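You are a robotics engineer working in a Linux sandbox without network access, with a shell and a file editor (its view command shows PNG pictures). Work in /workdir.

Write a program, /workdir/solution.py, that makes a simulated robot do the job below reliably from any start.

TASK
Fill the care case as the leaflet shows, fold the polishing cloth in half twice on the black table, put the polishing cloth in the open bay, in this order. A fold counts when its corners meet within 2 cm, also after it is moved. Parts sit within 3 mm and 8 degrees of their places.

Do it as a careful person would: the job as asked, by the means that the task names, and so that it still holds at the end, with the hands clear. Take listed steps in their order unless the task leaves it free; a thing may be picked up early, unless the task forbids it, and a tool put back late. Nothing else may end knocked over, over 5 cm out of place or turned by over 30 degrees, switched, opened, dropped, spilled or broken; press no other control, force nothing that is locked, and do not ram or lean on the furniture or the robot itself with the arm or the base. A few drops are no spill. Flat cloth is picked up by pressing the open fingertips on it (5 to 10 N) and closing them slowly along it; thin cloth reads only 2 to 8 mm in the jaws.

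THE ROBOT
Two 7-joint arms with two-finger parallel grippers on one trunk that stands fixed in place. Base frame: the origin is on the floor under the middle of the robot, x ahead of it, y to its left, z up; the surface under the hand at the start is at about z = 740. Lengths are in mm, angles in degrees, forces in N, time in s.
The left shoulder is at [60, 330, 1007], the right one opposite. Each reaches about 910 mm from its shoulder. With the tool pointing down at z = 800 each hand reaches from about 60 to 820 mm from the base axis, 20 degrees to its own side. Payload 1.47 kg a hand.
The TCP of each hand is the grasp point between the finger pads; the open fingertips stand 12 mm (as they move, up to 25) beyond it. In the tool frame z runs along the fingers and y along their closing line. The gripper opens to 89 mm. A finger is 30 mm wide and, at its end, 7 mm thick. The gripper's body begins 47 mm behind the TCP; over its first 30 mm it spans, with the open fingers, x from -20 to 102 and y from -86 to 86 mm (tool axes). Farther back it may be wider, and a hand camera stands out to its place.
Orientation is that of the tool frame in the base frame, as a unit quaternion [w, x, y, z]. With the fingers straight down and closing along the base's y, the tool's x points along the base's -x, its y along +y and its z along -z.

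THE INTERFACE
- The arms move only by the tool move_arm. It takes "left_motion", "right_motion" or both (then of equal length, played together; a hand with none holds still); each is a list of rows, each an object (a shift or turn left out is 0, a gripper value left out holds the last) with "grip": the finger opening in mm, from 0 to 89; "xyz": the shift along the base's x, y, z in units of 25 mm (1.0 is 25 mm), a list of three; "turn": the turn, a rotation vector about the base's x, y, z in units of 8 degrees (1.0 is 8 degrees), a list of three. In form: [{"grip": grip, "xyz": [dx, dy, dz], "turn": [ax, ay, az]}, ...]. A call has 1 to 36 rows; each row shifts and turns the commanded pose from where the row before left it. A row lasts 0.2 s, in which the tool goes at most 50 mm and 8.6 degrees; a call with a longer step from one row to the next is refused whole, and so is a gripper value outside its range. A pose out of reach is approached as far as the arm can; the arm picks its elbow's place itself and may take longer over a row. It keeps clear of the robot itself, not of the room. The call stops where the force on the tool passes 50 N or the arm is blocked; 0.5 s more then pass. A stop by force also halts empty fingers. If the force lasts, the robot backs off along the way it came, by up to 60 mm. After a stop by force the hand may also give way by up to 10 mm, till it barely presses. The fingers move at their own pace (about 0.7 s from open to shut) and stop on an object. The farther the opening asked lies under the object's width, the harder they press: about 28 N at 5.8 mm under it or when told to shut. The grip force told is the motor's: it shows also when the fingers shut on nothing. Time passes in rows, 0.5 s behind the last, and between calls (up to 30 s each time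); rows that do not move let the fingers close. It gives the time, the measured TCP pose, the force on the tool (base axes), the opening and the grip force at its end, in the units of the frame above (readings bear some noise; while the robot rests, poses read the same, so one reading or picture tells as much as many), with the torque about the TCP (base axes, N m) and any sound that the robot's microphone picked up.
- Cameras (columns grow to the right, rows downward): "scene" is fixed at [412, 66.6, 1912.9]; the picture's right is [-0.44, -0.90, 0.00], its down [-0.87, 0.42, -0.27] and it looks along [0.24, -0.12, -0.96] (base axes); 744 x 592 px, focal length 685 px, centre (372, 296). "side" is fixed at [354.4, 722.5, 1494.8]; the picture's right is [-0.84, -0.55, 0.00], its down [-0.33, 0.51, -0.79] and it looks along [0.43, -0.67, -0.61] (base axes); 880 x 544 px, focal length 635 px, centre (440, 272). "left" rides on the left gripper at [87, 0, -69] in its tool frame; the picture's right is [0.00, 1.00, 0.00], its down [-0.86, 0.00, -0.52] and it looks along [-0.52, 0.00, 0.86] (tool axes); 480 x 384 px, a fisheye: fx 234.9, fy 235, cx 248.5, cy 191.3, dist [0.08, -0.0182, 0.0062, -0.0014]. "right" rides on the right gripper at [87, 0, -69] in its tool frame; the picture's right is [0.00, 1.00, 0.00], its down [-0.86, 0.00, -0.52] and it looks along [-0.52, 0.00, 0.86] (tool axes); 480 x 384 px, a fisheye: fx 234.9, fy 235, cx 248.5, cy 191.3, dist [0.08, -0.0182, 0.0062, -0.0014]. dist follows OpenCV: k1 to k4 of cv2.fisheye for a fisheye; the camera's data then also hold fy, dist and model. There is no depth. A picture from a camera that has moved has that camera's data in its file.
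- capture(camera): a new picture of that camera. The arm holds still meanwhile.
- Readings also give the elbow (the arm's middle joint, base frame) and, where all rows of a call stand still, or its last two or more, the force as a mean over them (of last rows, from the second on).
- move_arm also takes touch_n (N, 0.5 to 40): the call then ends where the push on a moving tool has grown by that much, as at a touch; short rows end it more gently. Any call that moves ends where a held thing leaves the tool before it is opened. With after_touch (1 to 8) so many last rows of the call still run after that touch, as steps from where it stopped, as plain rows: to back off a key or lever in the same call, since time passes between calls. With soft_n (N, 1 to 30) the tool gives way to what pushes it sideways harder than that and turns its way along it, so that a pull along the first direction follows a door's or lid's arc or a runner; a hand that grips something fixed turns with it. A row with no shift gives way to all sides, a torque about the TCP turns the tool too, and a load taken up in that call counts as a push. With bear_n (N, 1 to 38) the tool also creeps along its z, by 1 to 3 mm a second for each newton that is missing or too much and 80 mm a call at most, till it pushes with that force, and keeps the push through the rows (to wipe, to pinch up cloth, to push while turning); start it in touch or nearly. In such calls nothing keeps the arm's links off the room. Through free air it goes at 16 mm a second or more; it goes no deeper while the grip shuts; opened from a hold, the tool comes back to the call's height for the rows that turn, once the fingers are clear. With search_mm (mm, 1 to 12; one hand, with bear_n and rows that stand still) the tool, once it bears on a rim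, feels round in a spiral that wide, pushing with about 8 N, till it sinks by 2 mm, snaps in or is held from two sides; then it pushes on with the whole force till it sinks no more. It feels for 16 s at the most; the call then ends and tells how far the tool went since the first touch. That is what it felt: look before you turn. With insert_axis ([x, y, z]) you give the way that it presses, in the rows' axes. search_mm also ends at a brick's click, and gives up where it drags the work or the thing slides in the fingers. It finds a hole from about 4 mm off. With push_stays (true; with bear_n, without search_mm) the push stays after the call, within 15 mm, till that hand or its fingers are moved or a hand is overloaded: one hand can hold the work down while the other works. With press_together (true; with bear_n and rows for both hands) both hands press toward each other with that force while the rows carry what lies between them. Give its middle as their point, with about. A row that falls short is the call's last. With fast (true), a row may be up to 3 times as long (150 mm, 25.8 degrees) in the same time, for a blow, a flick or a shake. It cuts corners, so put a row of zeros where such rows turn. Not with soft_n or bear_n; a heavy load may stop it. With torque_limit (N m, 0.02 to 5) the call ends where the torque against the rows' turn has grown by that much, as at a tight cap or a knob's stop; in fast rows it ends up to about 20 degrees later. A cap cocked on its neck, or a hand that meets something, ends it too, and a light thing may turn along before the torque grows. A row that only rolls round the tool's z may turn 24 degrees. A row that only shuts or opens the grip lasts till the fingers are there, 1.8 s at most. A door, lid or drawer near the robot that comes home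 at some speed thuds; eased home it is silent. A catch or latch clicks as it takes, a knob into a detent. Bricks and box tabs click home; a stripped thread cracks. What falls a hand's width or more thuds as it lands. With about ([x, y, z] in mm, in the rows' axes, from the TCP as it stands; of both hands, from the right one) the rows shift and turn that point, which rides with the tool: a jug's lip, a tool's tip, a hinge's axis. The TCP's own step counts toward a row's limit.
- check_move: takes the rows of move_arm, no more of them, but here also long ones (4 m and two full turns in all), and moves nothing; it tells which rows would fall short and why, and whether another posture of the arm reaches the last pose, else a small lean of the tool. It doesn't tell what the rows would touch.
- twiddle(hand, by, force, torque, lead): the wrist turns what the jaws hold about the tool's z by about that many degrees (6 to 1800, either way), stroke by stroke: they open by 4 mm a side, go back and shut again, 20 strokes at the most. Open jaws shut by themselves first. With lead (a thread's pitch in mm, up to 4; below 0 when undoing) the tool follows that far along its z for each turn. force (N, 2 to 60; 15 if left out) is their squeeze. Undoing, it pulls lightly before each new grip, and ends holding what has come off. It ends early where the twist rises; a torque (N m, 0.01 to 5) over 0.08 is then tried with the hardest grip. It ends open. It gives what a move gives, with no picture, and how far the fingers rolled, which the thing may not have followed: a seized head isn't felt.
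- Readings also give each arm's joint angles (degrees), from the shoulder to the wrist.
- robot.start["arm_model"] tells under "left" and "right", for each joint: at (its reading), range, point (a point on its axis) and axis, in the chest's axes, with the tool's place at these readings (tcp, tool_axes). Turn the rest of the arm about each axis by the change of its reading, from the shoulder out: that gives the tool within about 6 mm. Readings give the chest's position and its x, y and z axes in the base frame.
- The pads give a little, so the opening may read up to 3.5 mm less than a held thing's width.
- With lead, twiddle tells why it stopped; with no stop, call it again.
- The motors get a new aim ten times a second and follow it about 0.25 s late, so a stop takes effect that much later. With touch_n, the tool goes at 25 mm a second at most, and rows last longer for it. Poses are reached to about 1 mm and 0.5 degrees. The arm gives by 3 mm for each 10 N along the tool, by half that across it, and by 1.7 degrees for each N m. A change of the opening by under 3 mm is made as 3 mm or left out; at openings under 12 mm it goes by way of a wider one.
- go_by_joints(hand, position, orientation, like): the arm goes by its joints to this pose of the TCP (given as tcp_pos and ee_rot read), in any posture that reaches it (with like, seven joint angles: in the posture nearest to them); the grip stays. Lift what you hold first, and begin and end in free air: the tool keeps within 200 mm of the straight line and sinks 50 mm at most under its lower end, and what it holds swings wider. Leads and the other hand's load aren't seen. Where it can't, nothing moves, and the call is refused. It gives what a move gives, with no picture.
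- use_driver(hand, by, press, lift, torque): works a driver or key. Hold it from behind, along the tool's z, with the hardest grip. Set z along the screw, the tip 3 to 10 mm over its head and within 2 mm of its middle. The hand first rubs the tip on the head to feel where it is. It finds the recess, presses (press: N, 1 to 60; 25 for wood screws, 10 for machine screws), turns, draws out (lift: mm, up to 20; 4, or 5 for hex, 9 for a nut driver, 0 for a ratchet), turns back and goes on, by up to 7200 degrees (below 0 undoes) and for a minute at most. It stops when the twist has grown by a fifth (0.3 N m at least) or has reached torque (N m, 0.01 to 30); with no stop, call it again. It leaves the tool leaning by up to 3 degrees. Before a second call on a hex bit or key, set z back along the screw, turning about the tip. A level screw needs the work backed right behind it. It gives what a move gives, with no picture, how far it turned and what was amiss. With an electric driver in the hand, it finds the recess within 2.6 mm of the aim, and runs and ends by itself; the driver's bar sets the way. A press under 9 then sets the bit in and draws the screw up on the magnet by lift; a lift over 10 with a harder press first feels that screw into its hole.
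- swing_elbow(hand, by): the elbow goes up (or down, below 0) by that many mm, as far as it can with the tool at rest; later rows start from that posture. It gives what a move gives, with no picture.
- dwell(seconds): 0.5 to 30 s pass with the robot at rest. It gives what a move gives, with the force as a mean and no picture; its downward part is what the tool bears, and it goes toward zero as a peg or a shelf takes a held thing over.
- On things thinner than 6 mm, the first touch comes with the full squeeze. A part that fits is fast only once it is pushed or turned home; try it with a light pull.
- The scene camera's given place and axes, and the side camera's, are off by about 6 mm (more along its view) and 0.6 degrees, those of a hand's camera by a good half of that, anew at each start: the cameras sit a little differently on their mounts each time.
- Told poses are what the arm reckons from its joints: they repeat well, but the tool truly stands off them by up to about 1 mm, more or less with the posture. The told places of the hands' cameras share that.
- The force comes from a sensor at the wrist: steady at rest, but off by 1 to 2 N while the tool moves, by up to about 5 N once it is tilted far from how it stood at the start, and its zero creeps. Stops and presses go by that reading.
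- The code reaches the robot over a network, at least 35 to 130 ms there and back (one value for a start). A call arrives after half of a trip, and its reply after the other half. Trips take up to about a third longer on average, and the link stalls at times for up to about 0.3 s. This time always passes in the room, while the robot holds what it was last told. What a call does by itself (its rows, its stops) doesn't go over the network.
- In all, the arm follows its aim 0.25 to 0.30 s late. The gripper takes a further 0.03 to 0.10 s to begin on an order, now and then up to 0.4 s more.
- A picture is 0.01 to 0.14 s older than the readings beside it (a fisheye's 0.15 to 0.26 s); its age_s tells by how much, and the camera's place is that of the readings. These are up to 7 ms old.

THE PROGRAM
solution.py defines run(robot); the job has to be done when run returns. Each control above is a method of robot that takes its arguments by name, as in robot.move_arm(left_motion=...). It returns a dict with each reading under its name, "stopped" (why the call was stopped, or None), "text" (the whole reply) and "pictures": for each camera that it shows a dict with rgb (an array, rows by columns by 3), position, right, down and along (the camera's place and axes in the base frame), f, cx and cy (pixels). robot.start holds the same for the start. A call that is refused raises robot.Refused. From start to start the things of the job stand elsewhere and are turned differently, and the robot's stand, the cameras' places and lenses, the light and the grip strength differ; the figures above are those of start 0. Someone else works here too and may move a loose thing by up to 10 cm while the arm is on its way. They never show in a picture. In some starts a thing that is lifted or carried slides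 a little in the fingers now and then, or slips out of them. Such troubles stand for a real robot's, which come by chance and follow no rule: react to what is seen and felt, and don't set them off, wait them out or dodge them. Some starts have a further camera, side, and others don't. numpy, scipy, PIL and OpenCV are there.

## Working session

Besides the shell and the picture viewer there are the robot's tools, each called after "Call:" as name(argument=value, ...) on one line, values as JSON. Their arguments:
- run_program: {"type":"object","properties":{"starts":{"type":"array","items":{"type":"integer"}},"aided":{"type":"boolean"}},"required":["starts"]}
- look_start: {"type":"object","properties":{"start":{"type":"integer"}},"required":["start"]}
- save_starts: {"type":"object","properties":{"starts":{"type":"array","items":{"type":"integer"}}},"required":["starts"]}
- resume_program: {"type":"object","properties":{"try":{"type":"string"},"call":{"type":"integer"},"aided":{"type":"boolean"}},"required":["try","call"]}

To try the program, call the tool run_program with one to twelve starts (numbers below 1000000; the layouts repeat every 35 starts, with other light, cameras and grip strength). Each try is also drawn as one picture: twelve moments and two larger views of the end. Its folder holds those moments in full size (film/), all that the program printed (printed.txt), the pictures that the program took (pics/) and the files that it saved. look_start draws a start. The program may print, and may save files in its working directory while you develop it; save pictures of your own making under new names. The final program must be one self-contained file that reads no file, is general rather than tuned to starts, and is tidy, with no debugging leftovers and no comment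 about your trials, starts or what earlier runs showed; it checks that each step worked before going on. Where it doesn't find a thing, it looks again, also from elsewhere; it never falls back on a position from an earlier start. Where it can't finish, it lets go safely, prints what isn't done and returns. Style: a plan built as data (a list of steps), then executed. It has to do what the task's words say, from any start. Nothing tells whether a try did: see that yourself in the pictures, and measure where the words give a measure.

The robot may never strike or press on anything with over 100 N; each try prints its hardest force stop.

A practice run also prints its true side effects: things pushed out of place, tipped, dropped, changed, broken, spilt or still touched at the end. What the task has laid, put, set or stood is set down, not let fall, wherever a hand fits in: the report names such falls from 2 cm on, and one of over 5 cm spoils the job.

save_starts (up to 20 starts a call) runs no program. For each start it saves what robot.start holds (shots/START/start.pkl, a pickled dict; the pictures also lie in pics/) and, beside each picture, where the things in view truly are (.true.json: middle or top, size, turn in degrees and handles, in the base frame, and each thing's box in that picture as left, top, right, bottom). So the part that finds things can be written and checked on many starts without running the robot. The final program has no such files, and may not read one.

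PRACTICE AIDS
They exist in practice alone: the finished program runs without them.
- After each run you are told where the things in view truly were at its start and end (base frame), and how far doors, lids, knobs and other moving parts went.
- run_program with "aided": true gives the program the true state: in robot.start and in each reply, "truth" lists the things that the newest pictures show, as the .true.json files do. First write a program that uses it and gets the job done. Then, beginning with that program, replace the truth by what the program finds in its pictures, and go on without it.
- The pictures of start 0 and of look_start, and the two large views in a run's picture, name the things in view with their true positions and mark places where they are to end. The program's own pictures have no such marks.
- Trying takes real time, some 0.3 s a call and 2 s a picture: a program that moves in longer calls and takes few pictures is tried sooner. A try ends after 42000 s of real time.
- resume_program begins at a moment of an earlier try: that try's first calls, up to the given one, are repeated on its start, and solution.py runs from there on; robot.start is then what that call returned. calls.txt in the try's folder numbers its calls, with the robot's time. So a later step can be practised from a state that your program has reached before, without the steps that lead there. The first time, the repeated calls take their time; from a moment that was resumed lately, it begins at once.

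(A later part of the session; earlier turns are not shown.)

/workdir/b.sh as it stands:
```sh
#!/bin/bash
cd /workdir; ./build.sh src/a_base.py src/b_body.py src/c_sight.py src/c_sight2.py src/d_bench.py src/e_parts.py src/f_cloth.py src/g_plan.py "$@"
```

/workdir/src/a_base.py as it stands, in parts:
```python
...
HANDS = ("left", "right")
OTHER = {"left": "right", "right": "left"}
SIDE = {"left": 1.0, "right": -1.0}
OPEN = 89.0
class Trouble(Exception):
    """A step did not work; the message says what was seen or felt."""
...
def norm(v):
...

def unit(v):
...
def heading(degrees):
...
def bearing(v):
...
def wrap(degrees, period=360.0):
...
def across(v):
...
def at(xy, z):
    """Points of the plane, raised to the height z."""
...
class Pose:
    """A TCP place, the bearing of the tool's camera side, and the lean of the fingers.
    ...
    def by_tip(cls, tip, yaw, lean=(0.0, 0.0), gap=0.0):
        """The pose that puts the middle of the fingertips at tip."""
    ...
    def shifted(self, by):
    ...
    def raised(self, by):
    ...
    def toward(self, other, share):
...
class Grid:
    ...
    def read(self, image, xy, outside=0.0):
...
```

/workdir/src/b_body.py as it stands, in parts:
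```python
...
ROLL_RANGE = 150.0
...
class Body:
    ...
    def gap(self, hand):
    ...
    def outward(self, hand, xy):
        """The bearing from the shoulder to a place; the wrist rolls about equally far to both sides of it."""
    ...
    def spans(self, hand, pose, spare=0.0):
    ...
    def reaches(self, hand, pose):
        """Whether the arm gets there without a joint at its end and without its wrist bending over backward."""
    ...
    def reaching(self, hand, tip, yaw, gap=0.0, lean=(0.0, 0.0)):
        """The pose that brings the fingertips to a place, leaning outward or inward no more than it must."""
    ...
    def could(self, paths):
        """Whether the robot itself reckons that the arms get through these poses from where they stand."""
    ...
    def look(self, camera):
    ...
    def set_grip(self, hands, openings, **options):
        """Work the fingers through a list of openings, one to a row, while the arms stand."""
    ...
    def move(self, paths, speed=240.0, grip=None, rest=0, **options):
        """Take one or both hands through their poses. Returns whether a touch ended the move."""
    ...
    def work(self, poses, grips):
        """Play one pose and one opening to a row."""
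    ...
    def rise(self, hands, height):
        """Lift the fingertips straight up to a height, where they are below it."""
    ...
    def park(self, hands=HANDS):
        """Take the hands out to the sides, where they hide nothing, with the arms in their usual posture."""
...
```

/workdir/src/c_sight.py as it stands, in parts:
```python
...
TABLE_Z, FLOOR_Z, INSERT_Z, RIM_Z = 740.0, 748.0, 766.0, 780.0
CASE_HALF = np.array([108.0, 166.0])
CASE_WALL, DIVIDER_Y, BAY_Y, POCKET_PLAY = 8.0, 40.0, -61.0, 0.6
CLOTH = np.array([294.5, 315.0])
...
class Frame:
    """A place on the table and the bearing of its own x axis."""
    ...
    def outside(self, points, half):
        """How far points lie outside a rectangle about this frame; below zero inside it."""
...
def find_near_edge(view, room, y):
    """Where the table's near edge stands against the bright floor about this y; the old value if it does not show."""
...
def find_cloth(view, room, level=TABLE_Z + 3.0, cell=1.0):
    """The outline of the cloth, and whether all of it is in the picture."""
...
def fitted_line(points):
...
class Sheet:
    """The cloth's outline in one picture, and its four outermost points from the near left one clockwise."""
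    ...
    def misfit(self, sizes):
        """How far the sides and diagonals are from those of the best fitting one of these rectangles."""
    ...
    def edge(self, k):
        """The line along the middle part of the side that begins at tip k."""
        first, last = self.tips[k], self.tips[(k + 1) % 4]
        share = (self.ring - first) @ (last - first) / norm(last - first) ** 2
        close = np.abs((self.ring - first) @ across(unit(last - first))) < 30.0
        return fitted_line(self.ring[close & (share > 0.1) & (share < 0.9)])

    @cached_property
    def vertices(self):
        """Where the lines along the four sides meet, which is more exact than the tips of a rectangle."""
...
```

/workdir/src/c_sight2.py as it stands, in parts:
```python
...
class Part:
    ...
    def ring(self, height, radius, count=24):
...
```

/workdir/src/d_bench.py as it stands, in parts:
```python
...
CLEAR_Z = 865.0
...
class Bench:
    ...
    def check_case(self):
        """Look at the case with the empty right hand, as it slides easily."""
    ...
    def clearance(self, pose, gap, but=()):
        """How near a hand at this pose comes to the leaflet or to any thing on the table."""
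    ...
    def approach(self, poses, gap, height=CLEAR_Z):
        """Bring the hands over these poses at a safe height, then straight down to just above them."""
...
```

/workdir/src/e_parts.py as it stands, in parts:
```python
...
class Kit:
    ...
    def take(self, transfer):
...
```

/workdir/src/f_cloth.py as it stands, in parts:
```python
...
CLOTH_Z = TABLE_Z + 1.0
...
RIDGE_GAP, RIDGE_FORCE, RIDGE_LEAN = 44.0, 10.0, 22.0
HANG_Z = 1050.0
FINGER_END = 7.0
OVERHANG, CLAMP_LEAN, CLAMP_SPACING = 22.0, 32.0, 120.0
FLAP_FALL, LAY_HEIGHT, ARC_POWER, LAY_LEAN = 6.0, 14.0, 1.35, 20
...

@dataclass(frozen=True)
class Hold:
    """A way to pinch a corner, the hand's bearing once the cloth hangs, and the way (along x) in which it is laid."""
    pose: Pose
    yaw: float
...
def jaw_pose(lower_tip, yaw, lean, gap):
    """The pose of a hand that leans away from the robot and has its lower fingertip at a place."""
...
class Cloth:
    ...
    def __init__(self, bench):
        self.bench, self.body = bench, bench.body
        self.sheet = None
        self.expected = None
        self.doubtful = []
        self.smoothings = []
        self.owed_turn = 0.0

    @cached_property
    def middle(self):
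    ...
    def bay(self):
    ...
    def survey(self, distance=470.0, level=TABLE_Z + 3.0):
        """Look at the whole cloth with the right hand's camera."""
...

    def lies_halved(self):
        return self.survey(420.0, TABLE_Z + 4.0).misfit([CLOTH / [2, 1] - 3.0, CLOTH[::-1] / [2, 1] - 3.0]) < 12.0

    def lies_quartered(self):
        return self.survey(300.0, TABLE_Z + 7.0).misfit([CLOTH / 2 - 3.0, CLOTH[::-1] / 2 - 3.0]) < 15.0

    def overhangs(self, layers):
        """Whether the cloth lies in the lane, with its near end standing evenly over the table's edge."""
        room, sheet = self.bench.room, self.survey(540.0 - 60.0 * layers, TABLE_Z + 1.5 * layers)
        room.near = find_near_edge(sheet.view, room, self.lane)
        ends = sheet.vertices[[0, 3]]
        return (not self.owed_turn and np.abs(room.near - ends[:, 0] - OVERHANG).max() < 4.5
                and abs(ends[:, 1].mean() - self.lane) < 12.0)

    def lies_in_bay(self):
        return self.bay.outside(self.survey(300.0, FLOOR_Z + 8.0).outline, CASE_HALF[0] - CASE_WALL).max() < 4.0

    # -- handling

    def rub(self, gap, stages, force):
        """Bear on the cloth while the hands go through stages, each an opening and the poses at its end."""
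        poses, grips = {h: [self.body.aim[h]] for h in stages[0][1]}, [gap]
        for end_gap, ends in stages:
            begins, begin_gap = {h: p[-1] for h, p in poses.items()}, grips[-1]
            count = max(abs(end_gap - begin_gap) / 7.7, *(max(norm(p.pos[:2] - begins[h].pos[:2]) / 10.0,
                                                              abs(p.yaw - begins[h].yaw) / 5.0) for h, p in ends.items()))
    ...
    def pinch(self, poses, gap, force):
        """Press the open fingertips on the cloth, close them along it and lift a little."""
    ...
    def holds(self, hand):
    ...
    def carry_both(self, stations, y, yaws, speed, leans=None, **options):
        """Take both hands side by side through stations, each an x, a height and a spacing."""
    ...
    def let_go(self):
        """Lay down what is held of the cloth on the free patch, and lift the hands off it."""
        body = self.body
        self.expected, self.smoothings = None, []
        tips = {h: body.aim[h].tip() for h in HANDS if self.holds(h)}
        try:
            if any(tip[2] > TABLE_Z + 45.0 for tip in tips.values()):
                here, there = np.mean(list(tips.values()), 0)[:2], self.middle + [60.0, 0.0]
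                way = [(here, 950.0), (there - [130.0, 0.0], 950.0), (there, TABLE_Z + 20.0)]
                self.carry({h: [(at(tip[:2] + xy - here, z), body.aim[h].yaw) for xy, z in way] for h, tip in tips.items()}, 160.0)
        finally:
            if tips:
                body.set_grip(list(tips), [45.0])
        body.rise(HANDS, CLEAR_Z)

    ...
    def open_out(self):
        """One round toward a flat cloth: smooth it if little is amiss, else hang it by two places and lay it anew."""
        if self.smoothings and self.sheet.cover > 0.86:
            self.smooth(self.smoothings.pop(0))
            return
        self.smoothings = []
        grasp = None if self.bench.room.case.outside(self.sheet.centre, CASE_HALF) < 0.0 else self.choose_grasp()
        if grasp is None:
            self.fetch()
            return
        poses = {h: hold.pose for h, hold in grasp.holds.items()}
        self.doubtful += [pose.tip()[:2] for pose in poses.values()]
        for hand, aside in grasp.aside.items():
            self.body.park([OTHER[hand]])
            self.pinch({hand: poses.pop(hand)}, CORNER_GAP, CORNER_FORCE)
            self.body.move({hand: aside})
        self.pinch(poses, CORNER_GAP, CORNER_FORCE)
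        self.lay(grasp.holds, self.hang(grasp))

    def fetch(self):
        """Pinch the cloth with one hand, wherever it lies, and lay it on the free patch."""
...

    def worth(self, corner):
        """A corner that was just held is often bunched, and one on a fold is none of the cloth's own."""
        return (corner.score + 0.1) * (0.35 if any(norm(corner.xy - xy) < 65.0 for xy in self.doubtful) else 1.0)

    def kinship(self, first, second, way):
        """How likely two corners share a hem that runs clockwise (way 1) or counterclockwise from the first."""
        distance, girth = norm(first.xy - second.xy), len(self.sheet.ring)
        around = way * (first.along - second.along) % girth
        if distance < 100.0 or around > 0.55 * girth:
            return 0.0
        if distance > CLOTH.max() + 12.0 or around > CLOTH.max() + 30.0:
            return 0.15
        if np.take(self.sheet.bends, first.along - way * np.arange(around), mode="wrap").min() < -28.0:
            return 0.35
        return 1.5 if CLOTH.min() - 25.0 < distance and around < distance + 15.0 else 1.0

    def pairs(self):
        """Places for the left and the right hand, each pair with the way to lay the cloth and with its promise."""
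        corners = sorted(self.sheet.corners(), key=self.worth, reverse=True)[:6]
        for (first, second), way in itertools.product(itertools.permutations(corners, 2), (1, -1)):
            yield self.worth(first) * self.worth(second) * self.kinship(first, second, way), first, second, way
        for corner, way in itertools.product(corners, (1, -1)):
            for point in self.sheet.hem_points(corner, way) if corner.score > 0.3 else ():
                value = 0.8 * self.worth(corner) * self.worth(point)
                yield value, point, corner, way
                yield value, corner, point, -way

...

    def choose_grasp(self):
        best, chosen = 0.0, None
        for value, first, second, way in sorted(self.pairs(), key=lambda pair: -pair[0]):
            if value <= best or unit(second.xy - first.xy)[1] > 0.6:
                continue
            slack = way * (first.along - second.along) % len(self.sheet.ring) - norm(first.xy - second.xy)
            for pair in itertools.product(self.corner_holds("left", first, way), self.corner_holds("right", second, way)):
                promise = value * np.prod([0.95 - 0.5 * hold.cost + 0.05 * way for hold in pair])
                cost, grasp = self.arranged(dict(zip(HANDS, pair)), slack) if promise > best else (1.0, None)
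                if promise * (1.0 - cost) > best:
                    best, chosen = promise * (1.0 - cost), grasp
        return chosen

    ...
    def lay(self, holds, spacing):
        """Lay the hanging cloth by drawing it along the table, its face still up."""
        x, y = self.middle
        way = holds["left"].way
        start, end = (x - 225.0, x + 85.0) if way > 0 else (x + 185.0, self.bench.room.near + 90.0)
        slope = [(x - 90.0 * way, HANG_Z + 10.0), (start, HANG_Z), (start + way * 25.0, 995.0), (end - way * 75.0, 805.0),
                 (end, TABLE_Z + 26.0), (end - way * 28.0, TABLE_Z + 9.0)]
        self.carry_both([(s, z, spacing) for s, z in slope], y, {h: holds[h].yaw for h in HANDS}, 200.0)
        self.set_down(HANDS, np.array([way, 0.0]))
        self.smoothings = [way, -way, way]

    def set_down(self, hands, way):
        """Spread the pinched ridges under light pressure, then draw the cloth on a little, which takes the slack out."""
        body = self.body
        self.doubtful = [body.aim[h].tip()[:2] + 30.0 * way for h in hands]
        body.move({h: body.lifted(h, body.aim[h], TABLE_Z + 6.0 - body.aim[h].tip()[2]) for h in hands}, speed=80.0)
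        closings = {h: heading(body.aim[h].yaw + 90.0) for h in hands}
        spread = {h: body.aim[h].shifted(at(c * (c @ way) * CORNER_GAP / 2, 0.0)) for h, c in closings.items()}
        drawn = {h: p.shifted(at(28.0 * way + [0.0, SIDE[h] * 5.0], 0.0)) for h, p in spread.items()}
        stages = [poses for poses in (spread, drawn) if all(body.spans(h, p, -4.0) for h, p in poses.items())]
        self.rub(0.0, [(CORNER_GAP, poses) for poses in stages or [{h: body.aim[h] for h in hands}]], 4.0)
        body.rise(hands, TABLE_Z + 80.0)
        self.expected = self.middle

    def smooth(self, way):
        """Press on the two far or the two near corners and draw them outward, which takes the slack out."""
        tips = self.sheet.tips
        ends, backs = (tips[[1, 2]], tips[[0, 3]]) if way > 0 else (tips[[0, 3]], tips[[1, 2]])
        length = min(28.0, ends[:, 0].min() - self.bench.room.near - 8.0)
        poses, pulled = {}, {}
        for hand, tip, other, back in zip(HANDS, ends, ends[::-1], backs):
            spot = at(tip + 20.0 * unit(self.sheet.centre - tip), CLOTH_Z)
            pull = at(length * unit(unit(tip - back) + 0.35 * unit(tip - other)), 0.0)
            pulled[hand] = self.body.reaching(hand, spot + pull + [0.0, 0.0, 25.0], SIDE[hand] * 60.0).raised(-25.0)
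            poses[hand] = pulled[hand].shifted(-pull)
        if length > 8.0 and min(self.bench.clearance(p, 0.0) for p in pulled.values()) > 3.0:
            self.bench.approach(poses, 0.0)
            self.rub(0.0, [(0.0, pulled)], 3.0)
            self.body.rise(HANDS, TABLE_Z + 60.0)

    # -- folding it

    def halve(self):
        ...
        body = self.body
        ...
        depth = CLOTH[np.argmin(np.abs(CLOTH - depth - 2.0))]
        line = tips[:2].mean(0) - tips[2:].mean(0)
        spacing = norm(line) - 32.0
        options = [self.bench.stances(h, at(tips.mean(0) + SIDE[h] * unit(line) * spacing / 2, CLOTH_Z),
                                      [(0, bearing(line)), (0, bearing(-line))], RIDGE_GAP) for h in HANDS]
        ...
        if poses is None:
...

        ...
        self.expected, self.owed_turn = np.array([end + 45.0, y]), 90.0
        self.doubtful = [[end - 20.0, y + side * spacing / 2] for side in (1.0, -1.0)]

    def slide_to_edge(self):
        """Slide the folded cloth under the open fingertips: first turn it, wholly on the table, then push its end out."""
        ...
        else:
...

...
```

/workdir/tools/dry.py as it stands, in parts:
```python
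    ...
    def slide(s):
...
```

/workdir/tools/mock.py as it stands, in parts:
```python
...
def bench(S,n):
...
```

```bash
cd /workdir && cp src/f_cloth.py exp/old_cloth3.py && python3 - <<'E'
p='src/f_cloth.py'; s=open(p).read()
def rep(a,b,n=1):
    global s
    assert s.count(a)>=1,a
    s=s.replace(a,b)
def between(a,b,new):
    global s
    i=s.index(a); j=s.index(b,i) if b else len(s)
    s=s[:i]+new+s[j:]
between("OVERHANG, CLAMP_LEAN","\n\n@dataclass(frozen=True)\nclass Hold","""ONE_LAYER = 3.3
OVERHANG, CLAMP_LEANS, CLAMP_SPACING = 21.0, (32.0, 29.0, 26.0, 23.0, 20.0, 17.0), 120.0
FLAP_FALL, LAY_HEIGHT, ARC_POWER, LAY_LEAN = 8.0, 14.0, 1.5, 20
ONE_HAND = None
""")
rep("""        self.doubtful = []
        self.smoothings = []
        self.owed_turn = 0.0
""","""        self.doubtful = []
        self.smoothings = []
        self.best_cover, self.idle_rounds = 0.0, 0
        self.owed_turn = 0.0
""")
between("    def lies_halved(self):","    # -- handling","""    def lies_halved(self):
        sizes = [size / [2, 1] + [-2.0, 3.0] for size in (CLOTH, CLOTH[::-1])]
        return self.survey(420.0, TABLE_Z + 4.0).misfit(sizes + [size[::-1] for size in sizes]) < 14.0

    def lies_quartered(self):
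        return self.survey(300.0, TABLE_Z + 7.0).misfit([CLOTH / 2 - 2.0, CLOTH[::-1] / 2 - 2.0]) < 18.0

    def overhangs(self, layers):
        \"\"\"Whether the cloth lies in the lane, with its near end standing evenly over the table's edge.\"\"\"
        room, sheet = self.bench.room, self.survey(540.0 - 60.0 * layers, TABLE_Z + 1.5 * layers)
        room.near = find_near_edge(sheet.view, room, self.lane)
        ends = sheet.vertices[[0, 3]]
        lacks = OVERHANG - (room.near - ends[:, 0])
        return (not self.owed_turn and abs(sheet.cover * layers - 1.0) < 0.15 and abs(lacks.mean()) < 6.0
                and np.ptp(lacks) < 8.0 and abs(ends[:, 1].mean() - self.lane) < 12.0)

    def lies_in_bay(self):
        sheet = self.survey(300.0, TABLE_Z + 10.0)
        return sheet.cover < 0.34 and self.bay.outside(sheet.centre, BAY_HALF / 2) < 0.0

    def clears_walls(self):
        return self.lies_in_bay() and self.bay.outside(self.sheet.outline, BAY_HALF).max() < 4.0

""")
between("        if self.smoothings and self.sheet.cover > 0.86:","        for hand, aside in grasp.aside","""        cover = self.sheet.cover
        if self.smoothings and cover > 0.86:
            self.smooth(self.smoothings.pop(0))
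            return
        self.smoothings = []
        self.best_cover, self.idle_rounds = (cover, 0) if cover > self.best_cover + 0.02 else (self.best_cover, self.idle_rounds + 1)
        stuck = self.idle_rounds >= 3 and cover < 0.7
        grasp = None if stuck or self.bench.room.case.outside(self.sheet.centre, CASE_HALF) < 0.0 else self.choose_grasp()
        if grasp is None:
            self.best_cover = 0.0
            self.fetch()
            return
        poses = {h: hold.pose for h, hold in grasp.holds.items()}
        self.doubtful += [(pose.tip()[:2], 0.5) for pose in poses.values()]
""")
between("    def worth(self, corner):","    def pairs(self):","""    def worth(self, corner):
        \"\"\"A corner that was just held may be bunched, and one that felt thick is none of the cloth's own.\"\"\"
        return (corner.score + 0.1) * min((trust for xy, trust in self.doubtful if norm(corner.xy - xy) < 65.0), default=1.0)

    def kinship(self, first, second, way):
        \"\"\"How likely two corners share a hem that runs clockwise (way 1) or counterclockwise from the first.\"\"\"
        distance, girth = norm(first.xy - second.xy), len(self.sheet.ring)
        around = way * (first.along - second.along) % girth
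        if distance < 100.0 or around > 0.55 * girth:
            return 0.0
        if distance > CLOTH.max() + 12.0 or around > CLOTH.max() + 30.0:
            return 0.15
        if np.take(self.sheet.bends, first.along - way * np.arange(around), mode="wrap").min() < -28.0:
            return 0.35
        if around < distance + 15.0:
            return np.interp(distance, CLOTH.min() - [35.0, 15.0], [0.5, 1.5])
        return 1.0

""")
rep("""        for value, first, second, way in sorted(self.pairs(), key=lambda pair: -pair[0]):
            if value <= best or unit(second.xy - first.xy)[1] > 0.6:
                continue
""","""        for value, first, second, way in sorted(self.pairs(), key=lambda pair: -pair[0]):
            leftward = unit(first.xy - second.xy)[1]
            if self.idle_rounds % 3 == 2 and leftward > 0.7:
                value *= 0.3
            if value <= best or leftward < -0.6:
                continue
""")
rep('''    def choose_grasp(self):
''','''    def choose_grasp(self):
        """The most promising grasp. When nothing was gained twice, a flap lies along a side: then take a side's ends."""
''')
between("        start, end = (x - 225.0","        self.set_down(HANDS","""        yaws = {h: holds[h].yaw for h in HANDS}
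        begin, end = x - 90.0 * way, x + 85.0 if way > 0 else self.bench.room.near + 90.0
        start = next((s for s in begin - way * np.arange(135.0 if way > 0 else 95.0, 0.0, -5.0) if all(self.body.spans(
            h, self.body.reaching(h, [s, y + SIDE[h] * spacing / 2, HANG_Z], yaws[h])) for h in HANDS)), begin)
        slope = [(begin, HANG_Z + 10.0), (start, HANG_Z), (start + way * 25.0, 995.0), (end - way * 70.0, 822.0), (end, TABLE_Z + 44.0)]
        self.carry_both([(s, z, spacing) for s, z in slope], y, yaws, 200.0)
        self.carry_both([(end - way * 38.0, TABLE_Z + 9.0, spacing)], y, yaws, 80.0)
""")
rep('''"""Lay the hanging cloth by drawing it along the table, its face still up."""''','''"""Lay the hanging cloth by drawing it along the table; a last step back lays the held hem outward."""''')
rep("""        self.doubtful = [body.aim[h].tip()[:2] + 30.0 * way for h in hands]
""","""        self.doubtful = [(body.aim[h].tip()[:2] + 50.0 * way, 0.6 if body.gap(h) < ONE_LAYER else 0.2) for h in hands]
""")
rep("at(28.0 * way + [0.0, SIDE[h] * 5.0], 0.0)","at(34.0 * way + [0.0, SIDE[h] * 5.0], 0.0)")
between("        length = min(28.0, ends","    # -- folding it","""        spots = at(ends + [20.0 * unit(self.sheet.centre - tip) for tip in ends], CLOTH_Z)
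        ways = at([unit(unit(tip - back) + 0.35 * unit(tip - other)) for tip, other, back in zip(ends, ends[::-1], backs)], 0.0)
        for length, yaw in itertools.product((28.0, 20.0, 12.0), (60.0, 100.0, 10.0)):
            pulled = {h: self.body.reaching(h, spot + length * out + [0.0, 0.0, 25.0], SIDE[h] * yaw).raised(-25.0)
                      for h, spot, out in zip(HANDS, spots, ways)}
            if (ends[:, 0].min() + way * length > self.bench.room.near + 8.0
                    and min(self.bench.clearance(pose, 0.0) for pose in pulled.values()) > 3.0):
                self.bench.approach({h: pulled[h].shifted(-length * out) for h, out in zip(HANDS, ways)}, 0.0)
                self.rub(0.0, [(0.0, pulled)], 3.0)
                self.body.rise(HANDS, TABLE_Z + 60.0)
                return

""")
rep("""        line = tips[:2].mean(0) - tips[2:].mean(0)
        spacing = norm(line) - 32.0
""","""        middles = tips[:2].mean(0) - tips[2:].mean(0)
        square = across(self.sheet.vertices[1:3].mean(0) - self.sheet.vertices[[0, 3]].mean(0))
        line, spacing = 0.3 * unit(middles) + 0.7 * unit(square), norm(middles) - 32.0
""")
rep("""        self.smoothings = []
        self.pinch(poses, RIDGE_GAP, RIDGE_FORCE)
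""","""        self.smoothings, self.best_cover = [1, -1], 0.0
        self.pinch(poses, RIDGE_GAP, RIDGE_FORCE)
""")
rep("""        self.doubtful = [[end - 20.0, y + side * spacing / 2] for side in (1.0, -1.0)]
""","""        self.doubtful = []
""")
rep("""        self.expected, self.smoothings = None, []
""","""        self.expected = None
""")
between("    def slide_to_edge(self):",None,'''    def slide(self, here, there, offsets, level=CLOTH_Z):
        """Slide the folded cloth from one frame to another under the open fingertips, both equally low all the way."""
        body = self.body
        for lean, hand, offset in itertools.product(sorted(range(-18, 19, 6), key=abs), ("right", "left"), offsets):
            turns = 360.0 * round((body.outward(hand, here.xy) - offset - (here.yaw + there.yaw) / 2) / 360.0)
            start, end = (Pose.by_tip(at(frame.xy, level), frame.yaw + offset + turns, lean * heading(frame.yaw + offset), OPEN)
                          for frame in (here, there))
            if all(body.reaches(hand, pose) and body.spans(hand, pose.raised(25.0)) and self.bench.clearance(pose, OPEN) > 3.0
                   for pose in (start, start.toward(end, 0.5), end)):
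                body.park([OTHER[hand]])
                self.bench.approach({hand: start}, OPEN)
                self.rub(OPEN, [(OPEN, {hand: end})], 4.0)
                body.rise([hand], level + 60.0)
                self.expected = there.xy
                return
        raise Trouble("the folded cloth is out of reach")

    def slide_to_edge(self, layers):
        """First turn the folded cloth, wholly on the table; then push its end out over the table's edge."""
        near, corners = self.bench.room.near, self.sheet.vertices
        here = Frame(corners.mean(0), bearing(corners[0] - corners[3]) - 90.0)
        if self.owed_turn:
            reach = norm(corners[0] - corners[2]) / 2
            y = max(self.lane, self.bench.things["case"][:, 1].max() + reach + 8.0)
            there = Frame(np.array([near + reach + 5.0, y]), self.owed_turn + 5.0)
        else:
            there = Frame(np.array([near - OVERHANG + norm(corners[[0, 3]].mean(0) - here.xy), self.lane]), 0.0)
        lengthwise = (0.0, 180.0) if self.owed_turn else (90.0, -90.0)
        self.slide(here, there, lengthwise if layers == 2 else (-45.0, 45.0, -135.0, 135.0), CLOTH_Z + layers)
        self.owed_turn = 0.0

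    def clamp_paths(self, grips, lean):
        """The poses and openings with which hands, each at a y and with a bearing, get at the overhanging end.

        The lower finger goes down before the end and comes up under it; then the upper one closes on it.
        """
        near = self.bench.room.near
        depth = min(32.0, OPEN * np.sin(np.radians(lean)) - 7.0)
        back = max(OVERHANG - depth * np.tan(np.radians(lean)), 5.0)
        stages = [*((-OVERHANG - 10.0, z, OPEN) for z in (6.0, -depth / 2, -depth)), (-back - 8.0, -depth, OPEN),
                  *np.linspace([-back, -depth, OPEN], [-5.0, 0.0, 57.0], 5),
                  *((-2.0, 0.0, gap) for gap in np.linspace(50.0, 15.0, 6)), (-3.0, 2.0, 7.0), (-4.0, 4.0, 0.0), (-4.0, 4.0, 0.0)]
        return ({h: [Pose.by_tip([near + 30.0, y, CLEAR_Z], yaw, [12.0, 0.0])]
                 + [jaw_pose(np.array([near + x, y, TABLE_Z + z]), yaw, lean, gap) for x, z, gap in stages]
                 for h, (y, yaw) in grips.items()}, [gap for _, _, gap in stages])

    def clamp_lean(self, grips):
        """How far the hands can lean at the table's edge, close as it is to the trunk; zero if not far enough."""
        return next((lean for lean in CLAMP_LEANS if self.body.could(
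            {h: [path[k] for k in (0, 1, 3, 5, -1)] for h, path in self.clamp_paths(grips, lean)[0].items()})), 0.0)

    def clamp(self, choices):
        """Clamp the overhanging end by its faces with that choice of grips which can lean most; return it and its lean."""
        body = self.body
        body.rise(HANDS, CLEAR_Z)
        lean, choice = max(((self.clamp_lean(grips), k) for k, grips in enumerate(choices)), key=lambda pair: min(pair[0], 29.0))
        if not lean:
            raise Trouble("the table's edge is too close to the trunk")
        paths, gaps = self.clamp_paths(choices[choice], lean)
        body.move({h: path[0] for h, path in paths.items()}, grip=OPEN)
        body.move({h: path[1] for h, path in paths.items()}, speed=160.0)
        body.work({h: path[1:10] for h, path in paths.items()}, gaps[:9])
        body.work({h: path[10:] for h, path in paths.items()}, gaps[9:])
        return choice, lean

    def unclamp(self, hands, way):
        """Open a little and draw the fingers out from under the cloth's end, which falls flat that way."""
        body = self.body
        body.set_grip(hands, [26.0])
        body.move({h: [body.aim[h].shifted(at(along * way, up)) for along, up in ((20.0, 10.0), (24.0, 48.0))] for h in hands}, speed=80.0)
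        body.rise(hands, CLEAR_Z)

    def quarter(self):
        """Clamp the halved cloth's near end, with both hands where they fit, and carry it over onto the far end."""
        body, corners = self.body, self.sheet.vertices
        y, width = corners[[0, 3], 1].mean(), corners[0, 1] - corners[3, 1]
        lengths = corners[1:3, 0] - corners[[0, 3], 0]
        choices = [{h: (y + SIDE[h] * CLAMP_SPACING / 2, SIDE[h] * 90.0) for h in HANDS}, {"right": (y + 15.0, 90.0)}]
        if ONE_HAND is not None: choices = [{"right": (y + ONE_HAND, 90.0)}]
        choice, lean = self.clamp(choices)
        grips = choices[choice]

        def poses(stations):
            """Each station is an x, a height, a lean, a shift along y, and by how much the left corner leads."""
            return {h: [Pose.by_tip([x + lead * (place - y) / width, place + aside, TABLE_Z + z],
                                    yaw - np.degrees(lead / width), [lean, 0.0]) for x, z, lean, aside, lead in stations]
                    for h, (place, yaw) in grips.items()}

        height = lengths.mean() / 2 - OVERHANG + 8.0
        start = self.bench.room.near - 4.0 - np.clip(corners[1:3, 0].mean() - 600.0 + 0.5 * y, 6.0, height - 44.0)
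        body.move(poses([(start, 8.0, min(lean, 20.0), 0.0, 0.0)]), speed=60.0, rest=2)
        if not all(self.holds(h) for h in grips):
            raise Trouble("the fingers closed without the cloth")
        top = start + height - 10.0
        body.move(poses([(start + 22.0, 32.0, 14.0, 0.0, 0.0), (top, height, 3.0, 0.0, 0.0)]), speed=100.0, rest=2)
        far = self.far_end(top + 40.0)
        left, right = 2.0 * far[:, 0] - start - lengths - FLAP_FALL
        goal, aside, lead = (left + right) / 2, far[:, 1].mean() - y, left - right
        lean = next((-lean for lean in range(LAY_LEAN, -20, -2)
                     if all(body.spans(h, way[0]) for h, way in poses([(goal + 24.0, 62.0, -lean, aside, lead)]).items())), 20.0)
        angles = np.linspace(0.0, np.pi / 2, 9)[1:]
        body.move(poses([(top + on * (goal - top), LAY_HEIGHT + up * (height - LAY_HEIGHT), 3.0 + on * (lean - 3.0),
                          min(3.0 * on, 1.0) * aside, on * lead)
                         for on, up in np.abs([np.sin(angles), np.cos(angles)]).T ** (2.0 / ARC_POWER)]), speed=80.0)
        self.unclamp(list(grips), heading(0.0))
        self.expected, self.owed_turn = far.mean(0) - [75.0, 0.0], 180.0

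    def far_end(self, beyond):
        """The left and right corner of the end that lies on the table, as seen by the right hand that holds the other end."""
        view = self.body.look("right")
        outline, _ = find_cloth(view, self.bench.room, TABLE_Z + 3.0)
        if outline is None or (outline[:, 0] > beyond).sum() < 200:
            raise Trouble("the cloth's far end is not in view")
        return Sheet(view, outline[outline[:, 0] > beyond]).vertices[1:3]

    # -- stowing it

    def landings(self, aside):
        """The ways to draw the cloth over a wall into the bay, the best first.

        Each is the hand's bearing at the table's edge, the way in which it draws, and its poses on that way.
        """
        body, options = self.body, []
        slope = [(-200.0, RIM_Z + 160.0), (-190.0, RIM_Z + 100.0), (-150.0, RIM_Z + 35.0), (-105.0, RIM_Z - 5.0),
                 (-60.0, FLOOR_Z + 14.0), (0.0, FLOOR_Z + 13.0)]
        for turn, side, lean in itertools.product((0.0, 90.0, 180.0), (90.0, -90.0), range(-15, 26, 5)):
            way = heading(self.bay.yaw + turn)
            tip = at(self.bay.xy + 44.0 * way + aside * across(-way), FLOOR_Z + 13.0)
            out = body.outward("right", tip)
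            yaw = out + wrap(bearing(-way) + side - out)
            last = body.reaching("right", tip + [0.0, 0.0, 30.0], yaw, lean=-lean * way).raised(-30.0)
            path = [body.lifted("right", last.shifted(at(along * way, 0.0)), z - tip[2]) for along, z in slope]
            if (abs(yaw - out) < ROLL_RANGE and last.lean @ heading(out) < 26.0 and all(body.spans("right", pose) for pose in path)
                    and min(self.bench.clearance(pose, 5.0) for pose in path) > 3.0
                    and min(self.bench.clearance(pose, 26.0) for pose in (last, last.shifted(at(20.0 * way, 10.0)))) > 3.0):
                options.append((abs(last.lean @ way + 22.0) + abs(last.lean @ across(way)) + abs(yaw - side) / 40.0, side, way, path))
        if not options:
            raise Trouble("the hand does not fit into the bay")
        return list({side: (side, way, path) for _, side, way, path in sorted(options, key=lambda option: -option[0])}.values())

    def stow(self):
        """Clamp the folded cloth by its loose corners, draw it over the case's wall into the bay and leave it there."""
        body, corners = self.body, self.sheet.vertices
        y = corners[3, 1] + 35.0
        self.bench.check_case()
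        landings = self.landings(y - corners[[0, 3], 1].mean())
        side, way, path = landings[self.clamp([{"right": (y, side)} for side, _, _ in landings])[0]]
        body.move({"right": Pose.by_tip(body.aim["right"].tip() + [90.0, 0.0, 135.0], side, [12.0, 0.0])}, speed=120.0, rest=2)
        if not self.holds("right"):
            raise Trouble("the fingers closed without the cloth")
        lifted = body.aim["right"].raised(RIM_Z + 220.0 - body.aim["right"].tip()[2])
        above = body.reaching("right", at(self.bay.xy, RIM_Z + 220.0), path[0].yaw)
        body.move({"right": [lifted, above, path[0]]}, speed=160.0)
        body.move({"right": path[1:]}, speed=80.0)
        if not self.holds("right"):
            raise Trouble("the cloth left the fingers")
        self.unclamp(["right"], way)
        self.expected = self.bay.xy

    def centre_in_bay(self):
        """Slide the cloth to the bay's middle, square to its walls."""
        here = self.sheet.frame
        there = Frame(self.bay.xy, here.yaw + wrap(self.bay.yaw - here.yaw, 90.0))
        self.slide(here, there, (-45.0, 45.0, -135.0, 135.0), FLOOR_Z + 8.0)
''')
s=s.replace("""        return list({side: (side, way, path) for _, side, way, path in sorted(options, key=lambda option: -option[0])}.values())
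""","""        options.sort(key=lambda option: option[0])
        return [next(option[1:] for option in options if option[1] == side) for side in dict.fromkeys(option[1] for option in options)]
""").replace("The ways to draw the cloth over a wall into the bay, the best first.","The best way to draw the cloth over a wall into the bay with the camera to either side, the better one first.")
open(p,'w').write(s)
p='src/c_sight.py'; s=open(p).read()
rep("CASE_HALF = np.array([108.0, 166.0])\n","CASE_HALF, BAY_HALF = np.array([108.0, 166.0]), np.array([100.0, 97.0])\n")
rep("""        return fitted_line(self.ring[close & (share > 0.1) & (share < 0.9)])
""","""        points = self.ring[close & (share > 0.1) & (share < 0.9)]
        if len(points) < 20:
            raise Trouble("the cloth has no straight sides")
        return fitted_line(points)
""")
open(p,'w').write(s)
E
cat src/e_parts.py
```

```text
# ---------------------------------------------------------------- the parts

STEEP_PITCHES = [0, 8, -8, 16, -16, 24, -24, 30, -30, 36, -36]
ALL_PITCHES = STEEP_PITCHES + [sign * pitch for pitch in (50, 60, 70, 90, 115, 150, 165, 180) for sign in (1, -1)]
LETTING_GO = 5.0
TILTS = (0.0, 90.0, 180.0)
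# Where a part is tried when it stands on its pocket's rim: along the fingers' width and along their closing line.
PROBES = sorted((2.2 * (i * heading(0.0) + j * heading(60.0)) for i, j in itertools.product(range(-4, 5), repeat=2)),
                key=lambda probe: norm(probe * [0.7, 1.0]))[1:21]


@dataclass(frozen=True)
class Grip:
    """A way to hold a part: the angle from its downward axis to the fingers, and whether by the ends of its length."""
    part: Part
    pitch: float
    by_ends: bool = False

    @property
    def from_above(self):
        return abs(self.pitch) < 45.0

    @property
    def width(self):
        if self.from_above and not self.by_ends:
            return 2.0 * next(band[3] for band in self.part.bands if band[1] > self.part.grip_height + 2.0)
        return 2.0 * self.part.half[0 if self.by_ends else 1]

    def poses(self, placement, yaw_near):
        """The hand's poses all round the part at which its closing line is about level."""
        part = self.part
        spins = np.arange(0.0, 360.0, 180.0 if part.long else 15.0) + 90.0 * self.by_ends
        spot = placement.to_room([0.0, 0.0, part.grip_height - part.height / 2 if self.from_above else 1.0])
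        depth = (0.0 if self.from_above else min(6.0, part.half[1] - 9.0)) - tip_length(self.width)
        for spin in spins:
            rot = placement.rot * Rotation.from_euler("xyz", [180.0, self.pitch, spin], degrees=True)
            _, closing, finger = rot.as_matrix().T
            if abs(closing[2]) < (0.45 if part.long else 0.2) and finger[2] < -0.3:
                yield Pose.of(spot + depth * finger, rot, yaw_near)


@dataclass(frozen=True)
class Stance:
    """A hand's pose at a part, how far its fingers open there, and how far it must stay above that pose."""
    cost: float
    pose: Pose
    gap: float
    short: float
    placement: Placement


@dataclass(frozen=True)
class Transfer:
    hand: str
    grip: Grip
    pick: Stance
    put: Stance
    into_case: bool


class Kit:
    """Finds the parts and brings them into their pockets."""

    def __init__(self, bench):
        self.bench, self.body = bench, bench.body
        self.places = {}
        self.upset = set()
        self.doubts = []
        self.heap = np.zeros((0, 3))
        self.lost_at = None
        self.holding = None

    # -- looking

    def note(self, part, placement):
        self.places[part] = placement
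        self.bench.things[part] = placement.to_room(part.skin)

    def forget(self, part, xy):
        """From now on the part may be anywhere about this place, and may have fallen over."""
        self.places.pop(part, None)
        self.bench.things.pop(part, None)
        self.upset.add(part)
        self.lost_at = xy[:2]

    def scan(self, view, wanted=None):
        """Note the parts that a picture shows upright, and the wanted one however it lies."""
        bench, room, sight = self.bench, self.bench.room, Sight(view)
        near = view.dist is not None
        grid = Grid(view.pos, 330.0, 4.0) if near else room.grid(4.0)
        tilts = {part: TILTS if part is wanted else (0.0,) for part in bench.missing
                 if part is wanted or part not in self.upset}
        for part, find in spot_parts(sight, room, tilts, {p: p.seated(room.case) for p in bench.seated}, grid).items():
            before = self.places.get(part)
            doubted = any(p is part and norm(pos[:2] - find.placement.pos[:2]) < 30.0 for p, pos in self.doubts)
            if before is None:
                trusted = find.likeness > (0.7 if doubted else LEAST_LIKENESS)
            else:
                trusted = near and not doubted and find.likeness > SURE_LIKENESS and norm(before.pos - view.pos) < 420.0
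            if trusted:
                self.note(part, find.placement)
        return sight

    def views_of_table(self):
        """Pictures from the scene camera and from the hands, first of where a part was lost."""
        body, room = self.body, self.bench.room
        spots = [(np.array([room.near + ahead, room.left - aside]), 400.0) for aside in range(210, 1200, 290)
                 for ahead in (130.0, 340.0)]
        if self.lost_at is not None:
            spots = [(self.lost_at, 330.0)] + sorted(spots, key=lambda spot: norm(spot[0] - self.lost_at))
        for i, (xy, distance) in enumerate(spots):
            if i == (self.lost_at is not None):
                yield self.bench.overlook()
            hand = "left" if xy[1] > 0.0 else "right"
            pose = body.viewpoint(hand, at(xy, TABLE_Z), distance)
            if body.spans(hand, pose) and self.bench.clearance(pose, OPEN) > 10.0:
                body.park([OTHER[hand]])
                yield body.look_from(hand, pose)

    def take_stock(self):
        """Find the heap of cloth and the parts, before anything is carried past them."""
        for i, view in enumerate(itertools.islice(self.views_of_table(), 7)):
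            self.scan(view)
            if i == 0:
                self.heap = heap_points(find_cloth(view, self.bench.room, TABLE_Z + 12.0, 3.0)[0])
            if i >= 2 and len(self.places) == len(self.bench.missing):
                break

    def search(self, part):
        for view in self.views_of_table():
            self.scan(view, part if part in self.upset else None)
            if part in self.places:
                return
        self.doubts = []
        self.upset.add(part)
        raise Trouble(f"the {part.name} is nowhere to be seen")

    def measure(self, hand, part, hovers):
        """Look closely from two poses. Returns whether the part is there and now known well enough to be taken."""
        room, sights = self.bench.room, []
        for pose in hovers:
            expected = self.places[part]
            self.bench.fly(hand, pose, OPEN, rest=1)
            sights.append(self.scan(self.body.look(hand)))
            if norm(self.places[part].pos - expected.pos) > 25.0:
                return False
        xy = self.places[part].pos[:2]
        upright = [find_near(sight, room, part, 0.0, xy, 20.0) for sight in sights]
        if (part not in self.upset and self.on_bare_table(xy) and min(find.likeness for find in upright) > LEAST_LIKENESS
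                and norm(upright[0].placement.pos - upright[1].placement.pos) < 16.0):
            self.note(part, cross_bearings(sights, part, [find.placement for find in upright]))
            return True
        find = self.examine(part, sights, xy)
        if find.likeness < LEAST_LIKENESS:
            self.give_up_place(part)
        if find.likeness > LEAST_LIKENESS * (1.0 if self.on_bare_table(xy) else 0.4):
            self.note(part, find.placement)
        return part in self.places

    def examine(self, part, sights, xy):
        """How a part lies that may have fallen over or onto something."""
        guesses = [find_near(sight, self.bench.room, part, tilt, xy, 30.0).placement for sight in sights for tilt in TILTS]
        best = max((fit_level(sights, part, guess) for guess in guesses),
                   key=lambda find: find.score * (1.05 if find.placement.tilt < 1.0 else 1.0))
        if self.on_bare_table(best.placement.pos):
            return best
        free = max((triangulate(sights, part, guess) for guess in guesses[:len(TILTS)]), key=lambda find: find.score)
        return free if free.score > 1.08 * best.score else best

    def give_up_place(self, part):
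        self.doubts.append((part, self.places[part].pos))
        self.forget(part, self.places[part].pos)

    def on_bare_table(self, xy):
        return self.bench.room.case.outside(xy, CASE_HALF) > 10.0 and self.off_heap(xy) > 5.0

    def off_heap(self, xy):
        return np.linalg.norm(self.heap[:, :2] - xy[..., None, :2], axis=-1).min(-1, initial=999.0)

    # -- planning

    def stance(self, hand, grip, placement, taking):
        """The least awkward pose for taking or for leaving a part, or None."""
        body, bench, part = self.body, self.bench, grip.part
        out = body.outward(hand, placement.pos)
        support = bench.room.support(placement.pos[:2], part)
        sunk = support == FLOOR_Z and bench.room.case.to_local(placement.pos)[1] > DIVIDER_Y
        options = ([(24.0, 0.0, 0.0), (12.0, 0.0, 2.0), (6.0, 0.0, 4.0), (6.0, 5.0, 7.0)] if taking else
                   [(LETTING_GO, short, short / 3.0) for short in (0.0, 3.0, 6.0, 9.0)[:4 if sunk else 1]])
        found = []
        for pose in grip.poses(placement, out):
            if not (body.reaches(hand, pose) and body.spans(hand, pose.raised(50.0), 2.0)):
                continue
            for wider, short, cost in options:
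                gap, low = min(grip.width + wider, OPEN), pose.raised(short)
                room = min(bench.clearance(p, gap, [part]) for p in (low, low.raised(30.0)))
                if room > 1.2 and hand_points(low, grip.width)[:, 2].min() > (INSERT_Z if sunk else support) + 0.8:
                    cost += (norm(pose.lean) / 10.0 + abs(pose.yaw - out) / 70.0 + abs(pose.yaw - body.aim[hand].yaw) / 150.0
                             + max(5.0 - room, 0.0) / 1.5 + max(4.0 - hand_clearance(low, gap, self.heap), 0.0) / 3.0)
                    found.append(Stance(cost, pose, gap, short, placement))
                    break
        return min(found, key=lambda stance: stance.cost, default=None)

    def free_spots(self, hand, part, near):
        """Places on the bare table, with room all round, that this hand and the right one reach."""
        bench = self.bench
        places = Grid([bench.room.near + 250.0, 0.0], np.array([200.0, 600.0]), 20.0).xy.reshape(-1, 2)
        far = {h: np.linalg.norm(places - self.body.shoulder[h][:2], axis=1) for h in HANDS}
        places = places[bench.room.free(places, 45.0) & (far["right"] > 380.0) & (np.maximum(far["right"], far[hand]) < 675.0)]
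        things = np.concatenate([self.heap] + [points[::4] for thing, points in bench.things.items() if thing is not part])
        room = np.minimum(np.linalg.norm(places[:, None] - things[:, :2], axis=-1).min(1), bench.room.inside(places) + 10.0)
        order = np.argsort(np.linalg.norm(places - near[:2], axis=1) + 10.0 * np.maximum(55.0 + part.half[0] - room, 0.0))
        return places[order[room[order] > part.half[0] + 12.0]][:24:8]

    def grips(self, part, pitches):
        return [Grip(part, pitch, by_ends) for pitch in pitches for by_ends in (False, True)[:1 + bool(part.long)]]

    def best_transfer(self, hand, grips, placement, goals, into_case=False):
        """The least awkward way to take a part from a placement to the first possible one of these goals, or None."""
        best = (np.inf, None)
        for grip in grips:
            if placement.tilt < 5.0 and abs(grip.pitch) / 5.0 > best[0]:
                break
            pick = self.stance(hand, grip, placement, True)
            put = pick and next(filter(None, (self.stance(hand, grip, goal, False) for goal in goals)), None)
            if put and pick.cost + put.cost + 4.0 * grip.by_ends < best[0]:
                best = (pick.cost + put.cost + 4.0 * grip.by_ends, Transfer(hand, grip, pick, put, into_case))
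        return best[1]

    def plan(self, part):
        """A transfer into the pocket; failing that, one to a place from which the part can be seated or righted."""
        now, seat = self.places[part], part.seated(self.bench.room.case)
        seating = [grip for grip in self.grips(part, STEEP_PITCHES) if self.stance("right", grip, seat, False)]
        if not seating:
            raise Trouble(f"the hand does not fit at the pocket of the {part.name}")
        transfer = self.best_transfer("right", seating, now, [seat], True) if now.tilt < 20.0 else None
        next_grips = {0.0: seating, 90.0: self.grips(part, [-60]), 180.0: self.grips(part, [-150])}
        hands = sorted(HANDS, key=lambda hand: norm(now.pos - self.body.shoulder[hand]))
        for tilt, hand in itertools.product(TILTS, hands):
            if transfer is None and tilt < now.tilt + 45.0:
                goals = (part.resting(xy, TABLE_Z, self.body.outward("right", xy) + turn, tilt)
                         for xy in self.free_spots(hand, part, now.pos)
                         for turn in (range(0, 360, 45) if tilt else range(0, 180, 45) if part.long else [0.0]))
                useful = (goal for goal in goals if any(self.stance("right", grip, goal, True) for grip in next_grips[tilt]))
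                transfer = self.best_transfer(hand, self.grips(part, ALL_PITCHES), now, list(itertools.islice(useful, 8)))
        if transfer is None:
            self.give_up_place(part)
            raise Trouble(f"no hand can take the {part.name} where it is")
        return transfer

    # -- handling

    def is_seated(self, part):
        return part in self.bench.seated

    def advance(self, part):
        """Bring a part into its pocket, or to a place from which that can be done."""
        transfer = self.close_in(part)
        self.take(transfer)
        self.carry(transfer)
        if transfer.into_case:
            self.insert(transfer)
        else:
            self.set_down(transfer)

    def hovers(self, transfer):
        """Two poses over the part from which the hand's camera sees it at a slant and from different sides."""
        body, hand, pick = self.body, transfer.hand, transfer.pick
        middle = pick.placement.pos
        tip = at(middle, max(self.bench.things[transfer.grip.part][:, 2].max() + 25.0, TABLE_Z + 70.0))
        poses = [body.reaching(hand, tip + [0.0, 0.0, higher], pick.pose.yaw + turn, lean=lean)
                 for lean in (np.zeros(2), pick.pose.lean) for higher in (0.0, 50.0) for turn in range(-120, 121, 40)]
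        poses = [p for p in poses if body.reaches(hand, p) and self.bench.clearance(p, OPEN) > 10.0]
        poses = poses or [body.lifted(hand, pick.pose, tip[2] - pick.pose.tip()[2])]

        def merit(pair):
            first, last = (unit(pose.pos + pose.axes @ CAMERA_AT - middle)[:2] for pose in pair)
            turning = abs(body.aim[hand].yaw - pair[0].yaw) + abs(pair[0].yaw - pair[1].yaw) + abs(pair[1].yaw - pick.pose.yaw)
            awkward = turning + sum(pose.pos[2] + norm(pose.lean) for pose in pair)
            return min(norm(first), norm(last), 0.42) * min(abs(across(unit(first)) @ unit(last)), 0.9) - awkward / 4000.0

        return max(itertools.product(poses, repeat=2), key=merit)

    def close_in(self, part):
        """Bring a hand over the part and measure it from there."""
        body = self.body
        for _ in range(6):
            if part not in self.places:
                self.search(part)
            first = self.plan(part)
            hand, hovers = first.hand, self.hovers(first)
            if hand == "right" or body.aim["right"].pos[1] > -150.0 or not all(
                    body.apart({"left": hover, "right": body.aim["right"]}) for hover in hovers):
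                body.park([OTHER[hand]])
            if self.measure(hand, part, hovers):
                transfer = self.plan(part)
                if transfer.hand == hand:
                    return transfer
        raise Trouble(f"the {part.name} is not where it was seen")

    def has_hold(self, transfer):
        return -4.6 < self.body.gap(transfer.hand) - transfer.grip.width < 6.0

    def take(self, transfer):
        body, hand, grip, pick = self.body, transfer.hand, transfer.grip, transfer.pick
        above = pick.pose.raised(self.bench.things[grip.part][:, 2].max() + 14.0 - pick.pose.tip(pick.gap)[2])
        self.bench.fly(hand, above, pick.gap)
        body.trim(hand, above)
        self.forget(grip.part, pick.pose.pos)
        if body.move({hand: pick.pose.raised(pick.short)}, speed=25.0, touch_n=6.0):
            raise Trouble(f"the hand met something on its way down to the {grip.part.name}")
        body.set_grip(hand, [grip.width - 6.0])
        if not self.has_hold(transfer):
            raise Trouble(f"the fingers closed without the {grip.part.name}")
        self.holding = transfer

    def carry(self, transfer):
        """Take the part to just above its goal, no higher than the things on the way ask for."""
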